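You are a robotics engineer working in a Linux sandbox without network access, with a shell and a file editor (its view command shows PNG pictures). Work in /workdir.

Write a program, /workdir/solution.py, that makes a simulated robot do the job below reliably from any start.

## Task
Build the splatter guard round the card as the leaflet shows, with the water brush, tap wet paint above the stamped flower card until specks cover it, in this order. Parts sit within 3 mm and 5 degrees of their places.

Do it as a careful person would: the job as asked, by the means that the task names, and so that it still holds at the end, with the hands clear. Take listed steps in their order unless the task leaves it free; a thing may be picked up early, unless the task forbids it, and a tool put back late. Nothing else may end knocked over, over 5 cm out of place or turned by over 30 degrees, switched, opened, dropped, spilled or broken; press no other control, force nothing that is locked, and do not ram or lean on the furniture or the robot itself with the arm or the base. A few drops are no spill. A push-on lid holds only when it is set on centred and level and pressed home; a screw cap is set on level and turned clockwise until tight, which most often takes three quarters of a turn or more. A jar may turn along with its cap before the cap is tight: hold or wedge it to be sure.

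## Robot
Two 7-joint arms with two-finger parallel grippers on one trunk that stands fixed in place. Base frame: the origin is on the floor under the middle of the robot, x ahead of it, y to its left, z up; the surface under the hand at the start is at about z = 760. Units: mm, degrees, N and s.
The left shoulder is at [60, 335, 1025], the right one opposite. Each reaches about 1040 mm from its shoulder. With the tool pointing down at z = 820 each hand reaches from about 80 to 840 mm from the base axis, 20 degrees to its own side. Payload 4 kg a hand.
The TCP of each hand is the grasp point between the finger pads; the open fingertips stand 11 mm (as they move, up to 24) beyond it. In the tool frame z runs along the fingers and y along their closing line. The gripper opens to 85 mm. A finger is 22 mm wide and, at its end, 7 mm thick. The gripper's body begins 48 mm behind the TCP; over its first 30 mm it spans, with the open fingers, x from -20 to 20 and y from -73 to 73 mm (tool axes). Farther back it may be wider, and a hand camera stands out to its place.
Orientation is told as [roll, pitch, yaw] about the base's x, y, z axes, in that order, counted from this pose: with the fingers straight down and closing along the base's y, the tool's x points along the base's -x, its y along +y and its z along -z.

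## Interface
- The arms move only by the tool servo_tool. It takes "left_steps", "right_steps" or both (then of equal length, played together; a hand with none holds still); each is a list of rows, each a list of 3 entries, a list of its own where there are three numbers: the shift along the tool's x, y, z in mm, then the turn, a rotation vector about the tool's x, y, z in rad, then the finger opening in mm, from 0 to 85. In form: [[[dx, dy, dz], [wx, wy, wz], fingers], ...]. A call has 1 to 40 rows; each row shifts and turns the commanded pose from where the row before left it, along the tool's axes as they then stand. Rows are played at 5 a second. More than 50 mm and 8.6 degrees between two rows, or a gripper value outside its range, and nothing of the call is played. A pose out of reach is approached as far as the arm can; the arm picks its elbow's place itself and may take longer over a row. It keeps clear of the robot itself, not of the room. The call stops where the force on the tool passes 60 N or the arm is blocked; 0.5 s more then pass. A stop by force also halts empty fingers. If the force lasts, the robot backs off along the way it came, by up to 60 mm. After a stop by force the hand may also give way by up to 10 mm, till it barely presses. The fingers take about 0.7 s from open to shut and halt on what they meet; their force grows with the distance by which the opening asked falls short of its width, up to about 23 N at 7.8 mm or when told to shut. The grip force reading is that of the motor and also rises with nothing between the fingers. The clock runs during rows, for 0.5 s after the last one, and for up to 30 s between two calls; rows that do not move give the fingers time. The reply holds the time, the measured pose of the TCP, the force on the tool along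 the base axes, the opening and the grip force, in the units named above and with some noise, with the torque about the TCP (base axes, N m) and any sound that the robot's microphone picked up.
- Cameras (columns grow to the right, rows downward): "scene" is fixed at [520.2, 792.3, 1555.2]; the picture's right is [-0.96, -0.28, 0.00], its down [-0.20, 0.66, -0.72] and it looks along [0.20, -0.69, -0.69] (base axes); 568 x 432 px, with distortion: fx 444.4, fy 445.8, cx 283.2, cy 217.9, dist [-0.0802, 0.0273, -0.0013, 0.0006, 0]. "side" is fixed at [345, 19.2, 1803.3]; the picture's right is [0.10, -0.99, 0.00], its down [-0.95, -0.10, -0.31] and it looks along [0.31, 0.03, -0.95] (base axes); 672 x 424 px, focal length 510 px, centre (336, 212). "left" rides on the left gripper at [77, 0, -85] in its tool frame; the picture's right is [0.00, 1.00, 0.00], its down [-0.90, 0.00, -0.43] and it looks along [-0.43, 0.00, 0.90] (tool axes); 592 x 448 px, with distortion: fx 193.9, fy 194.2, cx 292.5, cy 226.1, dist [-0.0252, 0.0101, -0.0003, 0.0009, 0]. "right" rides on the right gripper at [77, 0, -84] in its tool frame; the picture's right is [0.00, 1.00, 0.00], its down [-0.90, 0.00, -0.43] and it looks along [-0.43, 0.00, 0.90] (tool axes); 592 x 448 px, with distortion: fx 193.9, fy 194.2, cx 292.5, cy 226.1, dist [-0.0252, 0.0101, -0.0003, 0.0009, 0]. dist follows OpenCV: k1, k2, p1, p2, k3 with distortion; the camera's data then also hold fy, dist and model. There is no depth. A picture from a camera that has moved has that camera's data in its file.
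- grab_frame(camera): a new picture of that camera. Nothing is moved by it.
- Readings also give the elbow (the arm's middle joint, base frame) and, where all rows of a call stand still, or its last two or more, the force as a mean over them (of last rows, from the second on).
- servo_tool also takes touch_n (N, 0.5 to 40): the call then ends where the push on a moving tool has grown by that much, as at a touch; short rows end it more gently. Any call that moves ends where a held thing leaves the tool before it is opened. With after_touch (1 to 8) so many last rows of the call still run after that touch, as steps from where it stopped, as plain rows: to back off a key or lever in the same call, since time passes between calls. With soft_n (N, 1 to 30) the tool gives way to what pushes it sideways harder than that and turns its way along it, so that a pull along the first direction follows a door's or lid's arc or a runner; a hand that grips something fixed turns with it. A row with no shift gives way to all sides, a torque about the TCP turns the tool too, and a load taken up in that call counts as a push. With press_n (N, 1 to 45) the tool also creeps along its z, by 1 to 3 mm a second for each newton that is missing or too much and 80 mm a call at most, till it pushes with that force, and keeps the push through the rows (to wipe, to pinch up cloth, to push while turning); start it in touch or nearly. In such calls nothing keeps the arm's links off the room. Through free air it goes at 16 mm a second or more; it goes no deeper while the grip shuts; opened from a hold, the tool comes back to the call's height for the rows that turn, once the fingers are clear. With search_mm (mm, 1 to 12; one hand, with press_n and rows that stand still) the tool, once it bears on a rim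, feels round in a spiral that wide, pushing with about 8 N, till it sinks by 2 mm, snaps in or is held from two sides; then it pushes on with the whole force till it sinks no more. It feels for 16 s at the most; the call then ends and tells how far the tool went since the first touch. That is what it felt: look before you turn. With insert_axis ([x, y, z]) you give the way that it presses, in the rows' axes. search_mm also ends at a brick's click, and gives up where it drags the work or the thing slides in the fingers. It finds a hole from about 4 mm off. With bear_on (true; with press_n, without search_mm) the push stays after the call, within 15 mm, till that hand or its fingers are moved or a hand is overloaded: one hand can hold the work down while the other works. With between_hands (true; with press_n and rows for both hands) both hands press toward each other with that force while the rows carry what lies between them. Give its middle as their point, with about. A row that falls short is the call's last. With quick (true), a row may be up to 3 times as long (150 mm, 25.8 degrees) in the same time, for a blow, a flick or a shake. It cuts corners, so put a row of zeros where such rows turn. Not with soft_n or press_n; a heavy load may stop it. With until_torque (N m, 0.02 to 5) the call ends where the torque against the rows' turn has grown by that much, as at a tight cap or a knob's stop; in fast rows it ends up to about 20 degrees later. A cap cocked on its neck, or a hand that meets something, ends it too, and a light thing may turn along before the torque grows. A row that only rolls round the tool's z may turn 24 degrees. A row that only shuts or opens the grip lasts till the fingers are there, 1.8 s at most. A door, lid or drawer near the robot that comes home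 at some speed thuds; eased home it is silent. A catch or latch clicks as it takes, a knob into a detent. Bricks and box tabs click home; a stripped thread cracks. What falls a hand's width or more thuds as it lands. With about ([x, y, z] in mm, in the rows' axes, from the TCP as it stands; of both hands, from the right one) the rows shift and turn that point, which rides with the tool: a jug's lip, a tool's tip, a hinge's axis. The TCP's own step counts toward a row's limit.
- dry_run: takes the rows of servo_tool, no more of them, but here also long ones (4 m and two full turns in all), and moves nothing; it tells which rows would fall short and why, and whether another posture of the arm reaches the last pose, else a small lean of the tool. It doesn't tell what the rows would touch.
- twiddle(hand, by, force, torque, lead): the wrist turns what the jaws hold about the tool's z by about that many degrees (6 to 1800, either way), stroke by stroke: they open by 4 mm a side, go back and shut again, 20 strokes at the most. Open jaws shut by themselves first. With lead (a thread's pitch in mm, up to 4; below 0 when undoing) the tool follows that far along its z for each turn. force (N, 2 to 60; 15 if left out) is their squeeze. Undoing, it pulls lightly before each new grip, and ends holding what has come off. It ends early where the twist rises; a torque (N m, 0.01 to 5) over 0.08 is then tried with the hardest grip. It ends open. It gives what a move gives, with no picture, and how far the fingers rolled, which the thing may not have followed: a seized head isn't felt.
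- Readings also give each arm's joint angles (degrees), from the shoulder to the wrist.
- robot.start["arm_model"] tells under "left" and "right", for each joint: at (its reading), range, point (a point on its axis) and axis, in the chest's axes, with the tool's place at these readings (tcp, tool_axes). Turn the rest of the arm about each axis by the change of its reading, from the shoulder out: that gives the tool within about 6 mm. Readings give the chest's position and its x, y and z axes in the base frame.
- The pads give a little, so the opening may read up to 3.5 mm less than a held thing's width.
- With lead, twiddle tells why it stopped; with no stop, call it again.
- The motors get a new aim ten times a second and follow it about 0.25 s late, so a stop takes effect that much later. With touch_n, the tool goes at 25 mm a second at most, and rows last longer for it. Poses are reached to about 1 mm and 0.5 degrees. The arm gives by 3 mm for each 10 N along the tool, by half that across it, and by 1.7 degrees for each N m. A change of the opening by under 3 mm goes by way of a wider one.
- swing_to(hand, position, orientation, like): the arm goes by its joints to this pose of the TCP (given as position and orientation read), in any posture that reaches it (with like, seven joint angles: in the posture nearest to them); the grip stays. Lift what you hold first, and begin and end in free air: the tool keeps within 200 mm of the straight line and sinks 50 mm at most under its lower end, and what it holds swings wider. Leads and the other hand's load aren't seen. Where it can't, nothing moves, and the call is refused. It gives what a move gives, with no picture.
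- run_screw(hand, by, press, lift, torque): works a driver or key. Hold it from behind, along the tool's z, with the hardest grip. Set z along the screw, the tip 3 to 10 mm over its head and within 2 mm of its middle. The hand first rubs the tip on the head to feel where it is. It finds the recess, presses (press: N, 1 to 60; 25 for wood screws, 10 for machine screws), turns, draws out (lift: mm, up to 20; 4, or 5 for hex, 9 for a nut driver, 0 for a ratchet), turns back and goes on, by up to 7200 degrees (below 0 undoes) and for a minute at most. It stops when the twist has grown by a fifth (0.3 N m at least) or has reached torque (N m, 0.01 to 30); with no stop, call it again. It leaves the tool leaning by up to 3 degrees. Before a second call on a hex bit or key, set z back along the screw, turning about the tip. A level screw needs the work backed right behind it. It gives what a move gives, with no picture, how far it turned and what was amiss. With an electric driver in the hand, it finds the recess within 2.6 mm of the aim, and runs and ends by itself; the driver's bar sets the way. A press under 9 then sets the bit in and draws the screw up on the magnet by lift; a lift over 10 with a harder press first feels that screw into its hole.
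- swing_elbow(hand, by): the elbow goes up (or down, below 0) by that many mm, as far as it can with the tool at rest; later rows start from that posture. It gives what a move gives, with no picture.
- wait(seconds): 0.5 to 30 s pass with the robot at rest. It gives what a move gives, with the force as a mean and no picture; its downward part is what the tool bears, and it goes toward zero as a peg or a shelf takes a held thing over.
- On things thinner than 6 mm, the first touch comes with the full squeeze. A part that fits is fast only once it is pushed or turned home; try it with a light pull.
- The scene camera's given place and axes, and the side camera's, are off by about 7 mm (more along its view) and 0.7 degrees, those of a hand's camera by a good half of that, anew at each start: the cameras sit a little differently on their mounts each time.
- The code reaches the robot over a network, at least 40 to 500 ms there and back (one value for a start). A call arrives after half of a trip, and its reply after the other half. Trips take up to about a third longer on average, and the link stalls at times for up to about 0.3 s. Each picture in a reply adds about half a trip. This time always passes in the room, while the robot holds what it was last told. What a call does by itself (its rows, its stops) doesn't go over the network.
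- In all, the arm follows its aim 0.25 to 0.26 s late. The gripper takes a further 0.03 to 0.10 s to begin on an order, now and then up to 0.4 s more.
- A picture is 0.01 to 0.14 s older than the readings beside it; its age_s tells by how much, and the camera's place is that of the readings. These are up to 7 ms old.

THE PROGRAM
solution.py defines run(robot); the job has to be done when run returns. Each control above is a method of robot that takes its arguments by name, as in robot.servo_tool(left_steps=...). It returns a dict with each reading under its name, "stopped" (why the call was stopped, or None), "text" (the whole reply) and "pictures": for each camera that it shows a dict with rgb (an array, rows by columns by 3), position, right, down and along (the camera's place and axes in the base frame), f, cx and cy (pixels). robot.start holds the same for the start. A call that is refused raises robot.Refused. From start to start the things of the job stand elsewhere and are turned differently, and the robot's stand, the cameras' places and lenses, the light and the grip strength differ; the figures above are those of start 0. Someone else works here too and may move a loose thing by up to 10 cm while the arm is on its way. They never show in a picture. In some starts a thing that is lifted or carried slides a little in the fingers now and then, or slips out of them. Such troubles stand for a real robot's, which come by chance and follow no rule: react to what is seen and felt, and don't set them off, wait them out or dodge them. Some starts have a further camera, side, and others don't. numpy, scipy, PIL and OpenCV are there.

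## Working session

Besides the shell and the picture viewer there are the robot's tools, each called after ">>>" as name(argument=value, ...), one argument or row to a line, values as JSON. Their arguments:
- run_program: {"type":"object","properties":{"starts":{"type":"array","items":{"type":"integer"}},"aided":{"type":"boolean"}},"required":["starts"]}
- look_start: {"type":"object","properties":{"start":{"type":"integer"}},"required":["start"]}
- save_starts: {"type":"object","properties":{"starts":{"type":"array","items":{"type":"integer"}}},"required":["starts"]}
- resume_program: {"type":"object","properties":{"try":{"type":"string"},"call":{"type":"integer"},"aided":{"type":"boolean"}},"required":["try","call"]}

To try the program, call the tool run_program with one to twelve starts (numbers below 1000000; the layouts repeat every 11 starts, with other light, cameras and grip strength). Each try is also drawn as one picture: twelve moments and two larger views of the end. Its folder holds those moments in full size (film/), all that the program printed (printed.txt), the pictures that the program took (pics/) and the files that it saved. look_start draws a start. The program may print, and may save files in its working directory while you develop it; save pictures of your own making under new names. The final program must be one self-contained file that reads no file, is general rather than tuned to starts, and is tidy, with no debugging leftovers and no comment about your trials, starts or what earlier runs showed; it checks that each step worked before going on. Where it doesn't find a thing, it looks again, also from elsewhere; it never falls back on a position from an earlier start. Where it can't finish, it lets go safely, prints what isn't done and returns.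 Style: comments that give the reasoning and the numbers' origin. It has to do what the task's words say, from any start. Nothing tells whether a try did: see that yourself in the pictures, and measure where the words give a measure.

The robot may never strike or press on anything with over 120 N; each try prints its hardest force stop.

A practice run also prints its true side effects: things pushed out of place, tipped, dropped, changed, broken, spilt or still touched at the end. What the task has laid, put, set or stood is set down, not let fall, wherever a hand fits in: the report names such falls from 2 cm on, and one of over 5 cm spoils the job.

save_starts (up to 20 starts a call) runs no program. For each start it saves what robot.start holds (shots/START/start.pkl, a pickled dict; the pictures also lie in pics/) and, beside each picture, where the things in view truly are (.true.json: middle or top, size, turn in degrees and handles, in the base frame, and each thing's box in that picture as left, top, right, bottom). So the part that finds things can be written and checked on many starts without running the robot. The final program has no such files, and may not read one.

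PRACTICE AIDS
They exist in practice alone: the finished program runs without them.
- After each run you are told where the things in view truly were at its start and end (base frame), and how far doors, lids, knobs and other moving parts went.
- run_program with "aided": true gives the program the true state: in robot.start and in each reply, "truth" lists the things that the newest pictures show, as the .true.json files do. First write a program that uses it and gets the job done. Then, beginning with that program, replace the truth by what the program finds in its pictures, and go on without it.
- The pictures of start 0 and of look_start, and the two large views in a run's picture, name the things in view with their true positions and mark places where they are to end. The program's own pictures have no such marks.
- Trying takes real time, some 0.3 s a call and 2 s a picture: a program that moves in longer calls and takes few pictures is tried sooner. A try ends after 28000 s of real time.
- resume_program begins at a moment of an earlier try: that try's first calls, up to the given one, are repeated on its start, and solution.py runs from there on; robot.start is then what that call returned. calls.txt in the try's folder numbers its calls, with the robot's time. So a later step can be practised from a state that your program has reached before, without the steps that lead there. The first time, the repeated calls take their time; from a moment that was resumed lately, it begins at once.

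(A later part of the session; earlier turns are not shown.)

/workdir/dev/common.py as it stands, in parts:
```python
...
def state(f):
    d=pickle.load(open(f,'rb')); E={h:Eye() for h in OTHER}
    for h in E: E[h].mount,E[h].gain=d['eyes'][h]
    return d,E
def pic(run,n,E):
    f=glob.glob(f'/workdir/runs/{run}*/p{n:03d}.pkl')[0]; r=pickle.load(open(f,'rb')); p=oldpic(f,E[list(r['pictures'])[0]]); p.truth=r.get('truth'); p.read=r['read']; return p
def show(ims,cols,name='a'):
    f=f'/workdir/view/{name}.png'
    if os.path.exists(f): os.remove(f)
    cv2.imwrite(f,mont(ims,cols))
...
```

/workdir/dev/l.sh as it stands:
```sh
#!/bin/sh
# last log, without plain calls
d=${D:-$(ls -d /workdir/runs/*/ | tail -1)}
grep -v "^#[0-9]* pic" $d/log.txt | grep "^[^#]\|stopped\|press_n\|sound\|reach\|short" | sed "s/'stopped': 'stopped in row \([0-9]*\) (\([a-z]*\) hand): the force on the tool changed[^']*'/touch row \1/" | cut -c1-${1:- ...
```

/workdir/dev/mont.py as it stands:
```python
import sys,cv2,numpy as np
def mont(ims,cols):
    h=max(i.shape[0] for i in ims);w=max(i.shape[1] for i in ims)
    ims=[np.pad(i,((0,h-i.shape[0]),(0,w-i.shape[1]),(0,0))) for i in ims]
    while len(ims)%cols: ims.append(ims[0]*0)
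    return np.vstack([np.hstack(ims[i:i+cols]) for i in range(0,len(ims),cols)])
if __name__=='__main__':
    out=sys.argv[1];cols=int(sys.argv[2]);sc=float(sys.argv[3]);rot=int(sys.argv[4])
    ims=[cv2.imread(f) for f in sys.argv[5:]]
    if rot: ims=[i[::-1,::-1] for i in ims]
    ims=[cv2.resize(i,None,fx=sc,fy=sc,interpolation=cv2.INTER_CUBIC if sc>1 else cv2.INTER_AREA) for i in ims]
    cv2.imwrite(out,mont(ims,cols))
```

View /workdir/runs/062_start107/film.png

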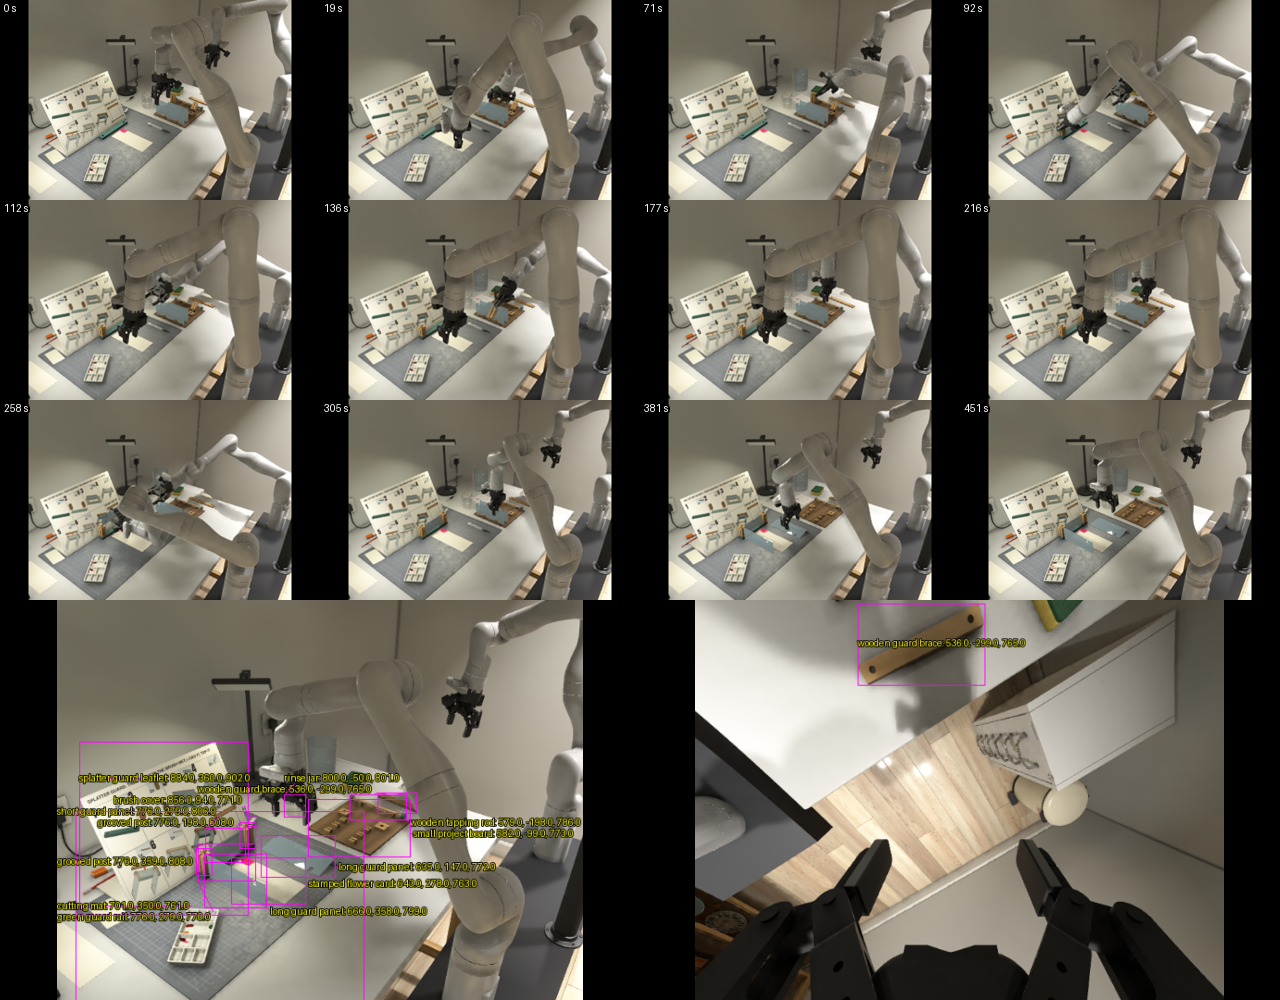

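```bash
cd /workdir; grep -v " pic " runs/062_start101/log.txt | grep -B3 -A8 MISHAP | cut -c1-200; D=runs/062_start101 dev/l.sh 250 | grep "peck\|sits\|specks\|tap pose\|crept\|tight\|reach\|plan\|nozzle" | grep -v "(-40, 125)" | sed 's/array//g' ; ls runs/062_start101/card*
```

```text
#96 t204.0  R10 [664.1, -170.1, 836.4] F[-0.3, -0.5, 1.1] w19.1 {'touch_n': 8.0}  
#97 t205.5  R2 [664.1, -170.0, 836.6] F[0.0, 0.2, 1.0] w2.8   
#98 t207.4  R6 [663.9, -169.4, 878.5] F[0.1, 0.2, 0.0] w0.0   
MISHAP the short panel left the right hand
#99 t208.3  R16 [664.0, -169.6, 878.3] F[1.2, -0.3, 0.3] w0.0 q[17, 42, 0, 80, 6, 45, -22] e1338  {'stopped': 'stopped in row 1 (right hand): the held thing left the tool; the commanded '} 
#100 t210.3  R6 [641.7, -172.0, 908.0] F[-0.1, 1.2, -0.2] w85.3   
#102 t214.3  R15 [623.3, -146.4, 907.3] F[0.1, -0.3, 0.8] w85.3 q[8, 47, -21, 64, 16, 71, 53] e1315   
#104 t218.3  R15 [597.7, -165.8, 907.6] F[-0.4, 1.2, -0.6] w85.3 q[-4, 48, -42, 72, 32, 71, 132] e1310   
search board 0 
search short panel 0.98 [ 621.  -169.4  798.2] rpy[-0.2  0.2 -0.8]
plan short panel 2.32 [('[43.7 -0.  37.7] rpy[180. -15.  -0.]', 19), ('[0.  7.3 0. ] rpy[ -90.    0. -180.]', 75)]
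#106 t228.4  R25 [651.0, -170.2, 889.3] F[0.0, 0.4, 0.2] w18.8 q[19, 39, 3, 82, 3, 45, -20] e1349   cpu3.2
plan post 3.34 [('[-15.9   0.   -8.8] rpy[180.  60. 180.]', 44), ('[14.4 -0.  26.4] rpy[180. -45. 180.]', 44)]
  peck 0 0 [-0.73 -0.19 -1.79]
  peck 0 0 [-0.63 -0.29 -1.79]
  peck 0 1 [-0.18  0.26 -1.12]
  peck 0 -1 [ 0.07 -0.54 -1.59]
  peck 0 0 [-0.5  -0.59 -1.52]
  peck -1 0 [-0.45 -0.39 -7.39]
  sits left post [-0.45 -0.32  0.12 -0.15 -0.04  0.25] 0.79 TRUE (([ 0. ,  0. , -0.5]), 180.0, 0, [826.0, 179.0, 770.0])
plan post 2.31 [('[-15.9   0.   21.2] rpy[180. -60.   0.]', 35)]
  peck 0 0 [ 0.37 -0.67 -7.  ]
  sits right post [ 0.31 -0.12 -0.8   0.14  0.03 -0.5 ] 0.89 TRUE (([ 0. ,  0. , -0.5]), 179.0, 0, [826.0, 179.0, 770.0])
plan short panel 2.32 [('[43.7 -0.  37.7] rpy[180. -15.  -0.]', 19), ('[0.  7.3 0. ] rpy[ -90.    0. -180.]', 75)]
plan short panel 2.32 [('[43.7 -0.  37.7] rpy[180. -15.  -0.]', 19), ('[0.  7.3 0. ] rpy[ -90.    0. -180.]', 75)]
  peck 0 0 [ 0.11 -0.19 -7.71]
  sits back [ 0.33 -0.71 -0.26 -0.24  0.04 -0.13] 0.83 TRUE (([ 0. , -1. , -0.5]), 90.0, 0, [826.0, 179.0, 770.0])
plan long panel 0.2 [('[-0.2  0.  37.1] rpy[180. -25.   0.]', 19)]
  peck 0 0 [-2.73  0.02 -7.07]
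  sits left side [0.63 0.48 0.6  1.14 0.08 0.1 ] 0.88 TRUE (([ 0.3,  0. , -0.5]), 0.0, 0, [826.0, 179.0, 770.0])
plan long panel 0.24 [('[-0.2  0.  37.1] rpy[180. -25.   0.]', 19)]
  peck 0 0 [-1.84 -0.15 -7.2 ]
  sits right side [ 1.    0.12 -0.41  0.56 -0.09  0.07] 0.84 TRUE (([ 0.3, -1. , -0.5]), 0.0, 0, [826.0, 179.0, 770.0])
plan brace 3.17 [('[76.1 -0.  22.2] rpy[180. -15. 180.]', 40), ('[-4.3 -2.8  6.8] rpy[154.3  27.5 167.5]', 42)]
  peck 0 0 [-0.11 -0.36 -6.35]
  sits top [ 0.42 -0.14 -0.51  0.17  0.06  0.06] 0.76 TRUE (([0., 0., 0.]), -90.0, 0, [826.0, 179.0, 770.0])
plan rod 1.38 [('[15.4  0.  15.5] rpy[180. -40. 180.]', 26)]
  peck 0 0 [-0.87 -0.16 -7.29]
  sits bar [ 0.85 -0.64  0.55  0.03 -0.23 -0.25] 0.91 TRUE (([0. , 0. , 0.5]), 180.0, 90, [826.0, 179.0, 770.0])
  sits left post [ 0.5  -0.1   0.41  0.32  0.35 -0.49] 0.49 TRUE (([ 0. ,  0. , -0.5]), 180.0, 0, [826.0, 179.0, 770.0])
  sits right post [0.26 0.1  0.07 0.1  0.23 0.72] 0.74 TRUE (([ 0. ,  0. , -0.5]), -179.0, 0, [826.0, 179.0, 770.0])
  sits back [ 0.    0.13 -0.03  0.02  0.   -0.  ] 0.99 TRUE (([ 0. ,  1. , -0.5]), 90.0, 0, [826.0, 179.0, 770.0])
  sits left side [-0.09  0.47  0.63  0.54 -0.02 -0.11] 0.84 TRUE (([-0.7,  0. , -0.5]), 0.0, 0, [826.0, 179.0, 770.0])
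  sits right side [-0.9  -0.36 -0.26  0.24  0.08  0.13] 0.83 TRUE (([-1.7, -1. , -0.5]), 0.0, 0, [826.0, 179.0, 770.0])
  sits top [ 0.69 -0.42 -0.66 -0.42  0.09 -0.07] 0.9 TRUE (([0., 0., 0.]), -90.0, 0, [826.0, 179.0, 770.0])
  sits bar [ 0.26 -0.4   0.54  0.11 -0.08 -0.2 ] 0.85 TRUE (([0. , 0. , 0.5]), 180.0, 90, [826.0, 179.0, 770.0])
plan brush 2.51 [('[52.   0.  19.4] rpy[180.   0. 180.]', 29), ('[-23.9   0.    0. ] rpy[90. 10. 90.]', 29)]
  nozzle -1.5 1.4859703
  crept 1.59 2.51 TRUE (([-0.47,  0.29, -0.05]), ([100.57,   0.44,  -0.9 ])) 4.8
  nozzle -1.5 1.1732452
  crept 0.62 0.05 TRUE (([0.28, 0.09, 0.23]), ([101.13,   0.12,   0.05])) 6.1
  tap pose (-10, 8) 160
  tap pose (-10, 8) 160
  nozzle -1.0 1.0976467
  crept -5.83 3.81 TRUE (([-1.04, -0.03,  0.24]), ([101.  ,  -0.01,   1.26])) 5.5
  tap pose (60, 16) 160
  nozzle -1.5 1.1097836
  crept -7.4 4.03 TRUE (([ 0.37,  0.46, -0.8 ]), ([101.96,  -0.26,  -2.76])) 5.4
  nozzle -1.0 1.2398624
  crept -0.37 0.57 TRUE (([-0.07,  0.34, -0.41]), ([101.4 ,  -0.77,  -0.16])) 5.9
  specks 29 new 29 x [ 0  1  0  4  0 10  7  2  2  2  0  1] y [6 4 7 6 2 4] cells [[1, 0, 3, 5, 1, 0], [0, 4, 4, 2, 2, 1], [0, 0, 3, 2, 1, 0]] shares [[8, 8, 4, 9, 9, 0], [4, 9, 4, 9, 9, 9], [8, 9, 4, 9, 9, 9]]
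  tap pose (-60, 16) 130
  tap pose (-60, 16) 130
  nozzle -1.5 1.8492446
  crept -3.96 3.31 TRUE (([ 0.51, -0.05,  0.46]), ([100.76,   0.1 ,  -0.64])) 5.6
  tap pose (60, 16) 160
  nozzle -1.0 1.3345227
  crept -6.53 4.77 TRUE (([ 0.15,  0.23, -1.22]), ([101.64,  -0.47,  -1.74])) 5.8
  nozzle -1.0 1.2830617
  crept -1.16 0.16 TRUE (([-0.31, -0.19, -0.19]), ([101.34,  -0.75,   0.18])) 5.5
  specks 59 new 33 x [ 0  1  6  2  0  2  3 11  7  1  0  0] y [1 3 5 9 9 6] cells [[1, 1, 3, 7, 2, 0], [1, 9, 3, 6, 6, 0], [0, 2, 4, 10, 4, 0]] shares [[8, 9, 3, 9, 9, 0], [4, 9, 3, 9, 9, 9], [8, 9, 3, 9, 9, 9]]
  tap pose (70, 16) 155
  tap pose (70, 16) 155
  nozzle -0.5 1.5110669
  crept -3.04 0.63 TRUE (([-0.39,  0.27, -1.34]), ([101.1 ,  -0.41,  -1.56])) 5.5
  tap pose (-60, 16) 130
  nozzle 1.5 1.6565852
  crept -7.48 0.39 TRUE (([ 0.01,  0.38, -1.32]), ([100.75,  -0.63,   0.57])) 5.5
  nozzle -0.5 1.3101645
  crept 0.47 -0.68 TRUE (([ 0.25, -0.42,  0.07]), ([101.1 ,  -0.84,  -0.11])) 5.9
  specks 97 new 41 x [0 9 2 0 0 0 2 6 9 9 3 1] y [ 3 10  5  3  8 12] cells [[6, 2, 3, 8, 7, 0], [4, 7, 4, 7, 7, 2], [1, 2, 5, 13, 17, 2]] shares [[8, 9, 4, 9, 9, 0], [4, 9, 4, 9, 9, 9], [8, 9, 3, 9, 9, 9]]
  tap pose (-50, 16) 130
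  tap pose (-50, 16) 130
  nozzle -2.5 1.721442
  crept -4.01 -1.94 TRUE (([ 0.19,  0.35, -2.02]), ([101.19,  -0.37,   1.13])) 5.4
  tap pose (70, 8) 155
  nozzle -0.5 1.5468938
  crept -9.49 4.77 TRUE (([-0.51,  0.16, -0.76]), ([101.  ,   0.23,  -1.16])) 5.7
  nozzle -1.5 1.3622682
  crept 0.87 0.56 TRUE (([ 0.05, -0.37, -0.16]), ([100.9 ,  -0.17,  -0.98])) 4.7
  specks 139 new 48 x [4 8 9 5 0 3 4 5 5 3 1 0] y [ 7  4  6  9 12 10] cells [[6, 5, 5, 11, 10, 0], [7, 16, 3, 7, 10, 3], [11, 5, 4, 17, 17, 2]] shares [[8, 9, 3, 9, 9, 0], [4, 9, 3, 9, 9, 9], [8, 9, 3, 9, 9, 9]]
  tap pose (70, 16) 155
  tap pose (70, 16) 155
  nozzle 13.0 1.6300247
  crept -12.31 -0.42 TRUE (([-14.49,   0.46,  -8.67]), ([84.05, -0.87, 14.48])) 5.3
  nozzle -3.0 1.3705683
  crept 14.06 4.74 TRUE (([-0.25,  0.41,  0.49]), ([100.93,   0.16,  -0.68])) 6.0
  tap pose (-20, 16) 155
  nozzle 0.5 1.6081924
  crept 8.64 7.55 TRUE (([-1.01,  0.57, -0.87]), ([100.36,   0.36,   0.24])) 6.2
  nozzle -1.0 1.2619021
  crept 0.24 1.05 TRUE (([-0.77, -0.  , -0.25]), ([100.88,  -0.63,  -0.3 ])) 6.0
  specks 159 new 20 x [0 0 0 0 0 2 0 2 4 5 6 1] y [1 1 5 4 6 3] cells [[6, 5, 6, 11, 11, 0], [7, 17, 3, 8, 12, 6], [11, 5, 5, 21, 19, 6]] shares [[8, 9, 3, 9, 9, 0], [5, 9, 3, 9, 7, 8], [8, 9, 3, 9, 9, 9]]
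plan brush 2.42 [('[-23.7   0.   -1.9] rpy[179.9 -89.5   0. ]', 29), ('[52.  -6.6 18.3] rpy[160.   0. 180.]', 29)]
  tight route right -0.9
  sits left post [ 0.7  -0.02  0.35  0.38  0.66 -0.69] 0.46 TRUE (([ 0. ,  0. , -0.5]), 180.0, 0, [826.0, 179.0, 770.0])
  sits right post [ 0.37  0.07  0.24 -0.02  0.36  0.6 ] 0.78 TRUE (([ 0. ,  0. , -0.5]), -179.0, 0, [826.0, 179.0, 770.0])
  sits back [-0.    0.52 -0.05  0.07  0.02  0.21] 0.99 TRUE (([ 0. ,  1. , -0.5]), 90.0, 0, [826.0, 179.0, 770.0])
  sits left side [-0.34  0.04  0.73  0.41 -0.17 -0.06] 0.82 TRUE (([-0.7,  0. , -0.5]), 0.0, 0, [826.0, 179.0, 770.0])
  sits right side [-0.82 -0.72 -0.05  0.26  0.09  0.24] 0.81 TRUE (([-1.7, -1. , -0.5]), 0.0, 0, [826.0, 179.0, 770.0])
  sits top [ 0.46 -0.25 -0.44 -0.09  0.18 -0.15] 0.93 TRUE (([0., 0., 0.]), -90.0, 0, [826.0, 179.0, 770.0])
  sits bar [ 0.11 -0.3   0.37  0.04 -0.01 -0.08] 0.87 TRUE (([0. , 0. , 0.5]), 180.0, 90, [826.0, 179.0, 770.0])
runs/062_start101/card304.png
runs/062_start101/card333.png
runs/062_start101/card362.png
runs/062_start101/card394.png
runs/062_start101/card435.png
```

View /workdir/runs/062_start101/film.png

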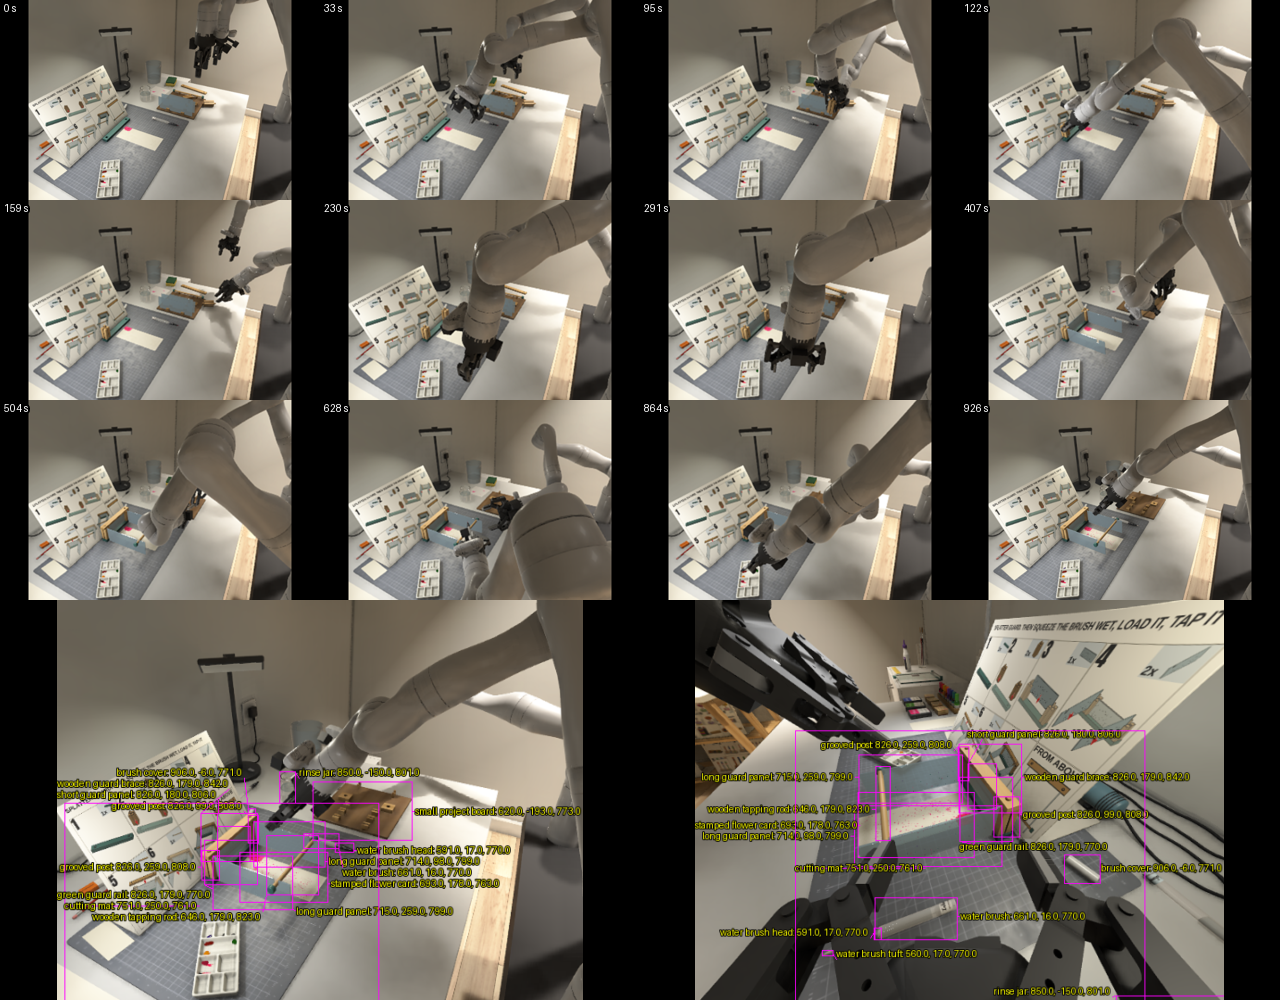

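```bash
cd /workdir; python3 - <<'E'
exec(open('dev/common.py').read())
d,E=state(sorted(glob.glob('runs/062_start101/put*.state'))[0])
p=pic('062_start101',435,E)
show([cv2.imread('runs/062_start101/card435.png'),cv2.resize(p.rgb[...,::-1].astype(np.uint8),(826,625))],2)
E
grep -v " pic " runs/062_start101/log.txt | grep -B12 -A16 "nozzle 13" | cut -c1-220
```

```text
#393 t792.7  R14 [581.4, 178.3, 803.3] F[-0.8, -0.3, -0.3] w0.1 q[33, 71, -57, 62, -92, -71, 86] e1164   
  specks 139 new 48 x [4 8 9 5 0 3 4 5 5 3 1 0] y [ 7  4  6  9 12 10] cells [[6, 5, 5, 11, 10, 0], [7, 16, 3, 7, 10, 3], [11, 5, 4, 17, 17, 2]] shares [[8, 9, 3, 9, 9, 0], [4, 9, 3, 9, 9, 9], [8, 9, 3, 9, 9, 9]]
  refit palette [-0.01 -0.11 -0.04 -0.01  0.01  0.23] 0.98 rival []
#396 t799.1  L24 [602.0, 459.3, 911.6] F[-0.3, -0.3, -0.7] w13.2 q[-47, 31, -36, 117, -76, -5, 98] e1387   
  tap pose (70, 16) 155
#397 t804.8  R20 [676.5, 175.0, 948.9] F[0.2, 0.2, 0.4] w85.0 q[4, 78, -74, 94, -18, -55, -22] e1120   
#398 t808.0  L12 [689.8, 300.0, 940.9] F[0.2, 0.2, -0.3] w13.2 q[-49, 62, -40, 93, -69, 47, 126] e1224   
#399 t809.5  R4 [744.5, 228.1, 925.6] F[0.4, 0.2, -0.3] w84.7   
  tap pose (70, 16) 155
#400 t810.9  L3 [690.3, 298.7, 940.1] F[-1.1, -0.3, 0.4] w13.2 R3 [744.2, 228.3, 924.7] F[-1.0, 0.9, -0.1] w84.7   
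#401 t814.9  L15 [690.3, 299.2, 940.5] F[0.3, 0.0, -1.1] w13.2 q[-52, 66, -47, 93, -63, 42, 123] e1203 R15 [744.0, 228.2, 926.0] F[0.1, 0.4, -0.7] w84.7 q[11, 82, -71, 74, -20, -42, -18] e1090 {'quick': 1.0}  
  refit brush [ 0.21  0.01  0.7  -0.    0.7  -0.08] 0.63 rival [(array([ 7.43, -0.14, -4.89,  0.  , -8.55, -0.1 ]), 0.7)]
  nozzle 13.0 1.6300247
  crept -12.31 -0.42 TRUE (array([-14.49,   0.46,  -8.67]), array([84.05, -0.87, 14.48])) 5.3
  tap pose (-40, 125) 130
#404 t818.6  L9 [571.9, 418.3, 917.3] F[0.7, -1.3, -0.4] w13.2 q[-70, 65, -41, 99, -52, 56, 126] e1206 R9 [628.4, 344.1, 901.0] F[0.4, -0.7, 0.2] w84.7 q[28, 85, -72, 72, -20, -57, -20] e1065   
#405 t820.1  R1 [628.5, 343.9, 901.3] F[0.7, -0.3, -1.1] w19.6   
#406 t822.0  R4 [628.3, 344.4, 900.9] F[-0.1, -1.4, -0.4] w12.7   
  pinch right 10.6 4.1 12.7
#407 t823.3  L2 [571.8, 418.3, 917.0] F[-0.3, -1.1, -0.7] w29.6   
#408 t825.0  L5 [578.5, 408.5, 914.1] F[0.4, 0.4, -0.1] w29.6   
#409 t826.1  L1 [578.5, 408.6, 914.1] F[-0.3, -0.7, -0.2] w18.9   
#410 t827.6  L4 [578.4, 408.6, 914.6] F[-0.3, 1.3, 1.1] w13.5   
  pinch left 10.6 5.7 13.5
#411 t828.9  R2 [628.4, 344.5, 901.3] F[0.0, 0.5, 0.3] w28.9   
#412 t830.8  R3 [628.3, 344.6, 901.2] F[-0.5, 0.8, -0.1] w85.1   
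  refit brush [-0.13 -0.06 -0.1  -0.    1.03  0.02] 0.6 rival [(array([-10.82,  -0.1 ,  -4.15,   0.01,  -3.59,   0.18]), 0.78)]
  nozzle -3.0 1.3705683
  crept 14.06 4.74 TRUE (array([-0.25,  0.41,  0.49]), array([100.93,   0.16,  -0.68])) 6.0
```

View /workdir/view/a.png

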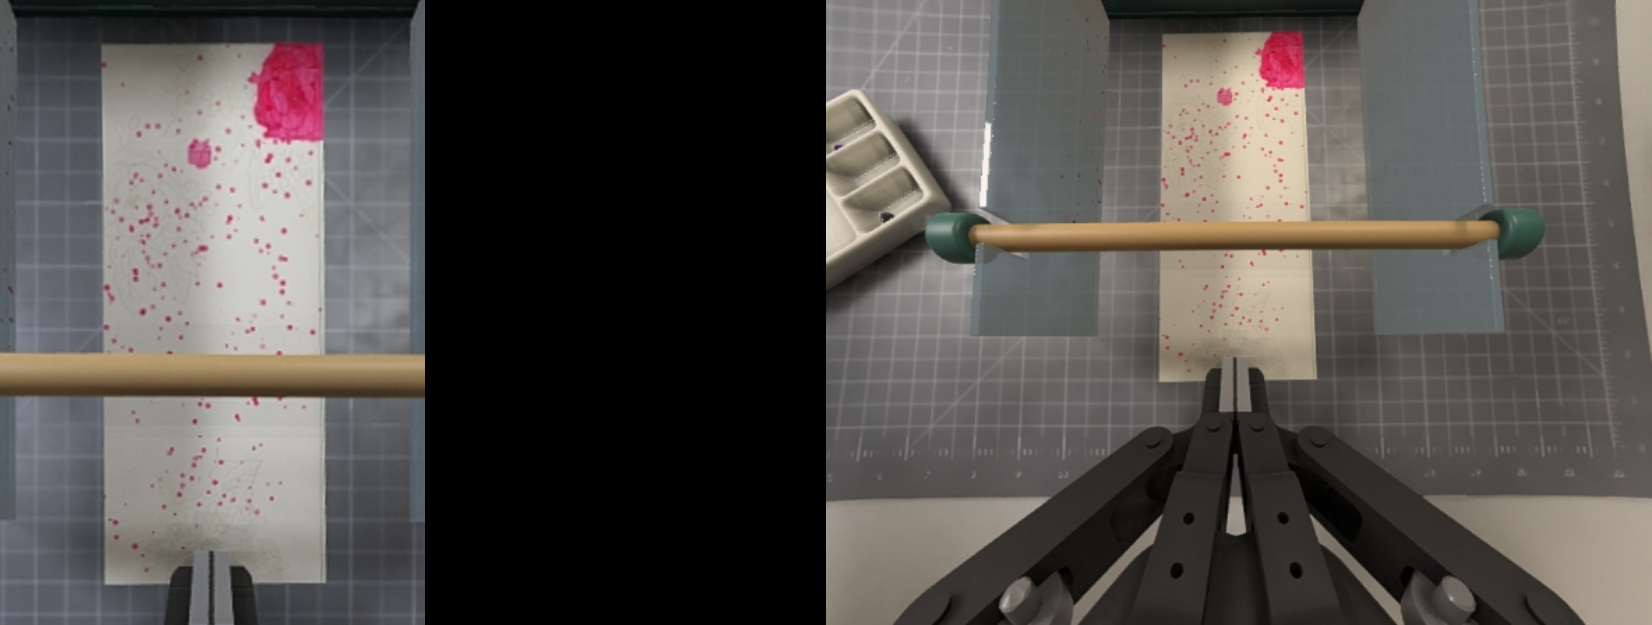

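```bash
cd /workdir; python3 - <<'E'
exec(open('dev/common.py').read())
show([cv2.imread(f)[30:600,85:340] for f in sorted(glob.glob('runs/062_start101/card*.png'))],5)
E
grep -v " pic " runs/062_start101/log.txt | grep  "pinch\|== load\|heard" | cut -c1-120 | tr '\n' ';'; sed -n '375,402p' runs/062_start101/calls.txt | cut -c1-200
```

```text
  pinch right 11.4 3.2 13.4;  pinch left 11.4 4.5 13.3;  pinch left 11.2 4.7 13.3;===== load 0;  pinch right 11.2 2.9 11.8;  pinch left 11.2 4.3 13.5;  pinch left 10.96 4.5 13.5;  pinch left 10.76 5.2 13.5;===== load 1;  pinch right 10.76 2.3 11.7;  pinch left 10.76 3.8 13.3;  pinch left 10.6 5.8 13.3;===== load 2;  pinch right 10.6 4.2 12.2;  pinch left 10.6 3.8 13.3;  pinch left 10.6 5.5 13.3;===== load 3;  pinch right 10.6 3.3 12.2;  pinch left 10.6 3.6 13.1;  pinch left 10.6 6.0 13.1;===== load 4;  pinch right 10.6 3.8 12.0;  pinch left 10.6 3.9 13.2;  pinch left 10.6 4.5 13.2;  pinch left 10.6 4.5 13.2;  pinch left 10.6 4.6 13.2;  pinch right 10.6 4.1 12.7;  pinch left 10.6 5.7 13.5;===== load 5;  pinch right 10.6 8.6 12.1;  pinch left 10.6 4.0 13.4;  pinch left 10.6 5.5 13.4;  pinch right 10.6 7.0 13.1;375 759.6 s grab_frame
376 762.8 s servo_tool
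377 764.1 s servo_tool
378 765.8 s servo_tool
379 767.5 s servo_tool
380 769.5 s servo_tool
381 771.3 s servo_tool
382 772.3 s servo_tool
383 774.3 s servo_tool
384 776.0 s servo_tool
385 777.6 s servo_tool
386 779.4 s servo_tool
387 780.6 s servo_tool
388 782.5 s servo_tool
389 782.7 s grab_frame
390 783.0 s grab_frame
391 786.0 s servo_tool
392 789.2 s servo_tool
393 792.7 s servo_tool
394 792.9 s grab_frame
395 793.3 s grab_frame
396 799.1 s servo_tool
397 804.8 s servo_tool
398 808.0 s servo_tool
399 809.5 s servo_tool
400 810.9 s servo_tool
401 814.9 s servo_tool
402 815.1 s grab_frame
```

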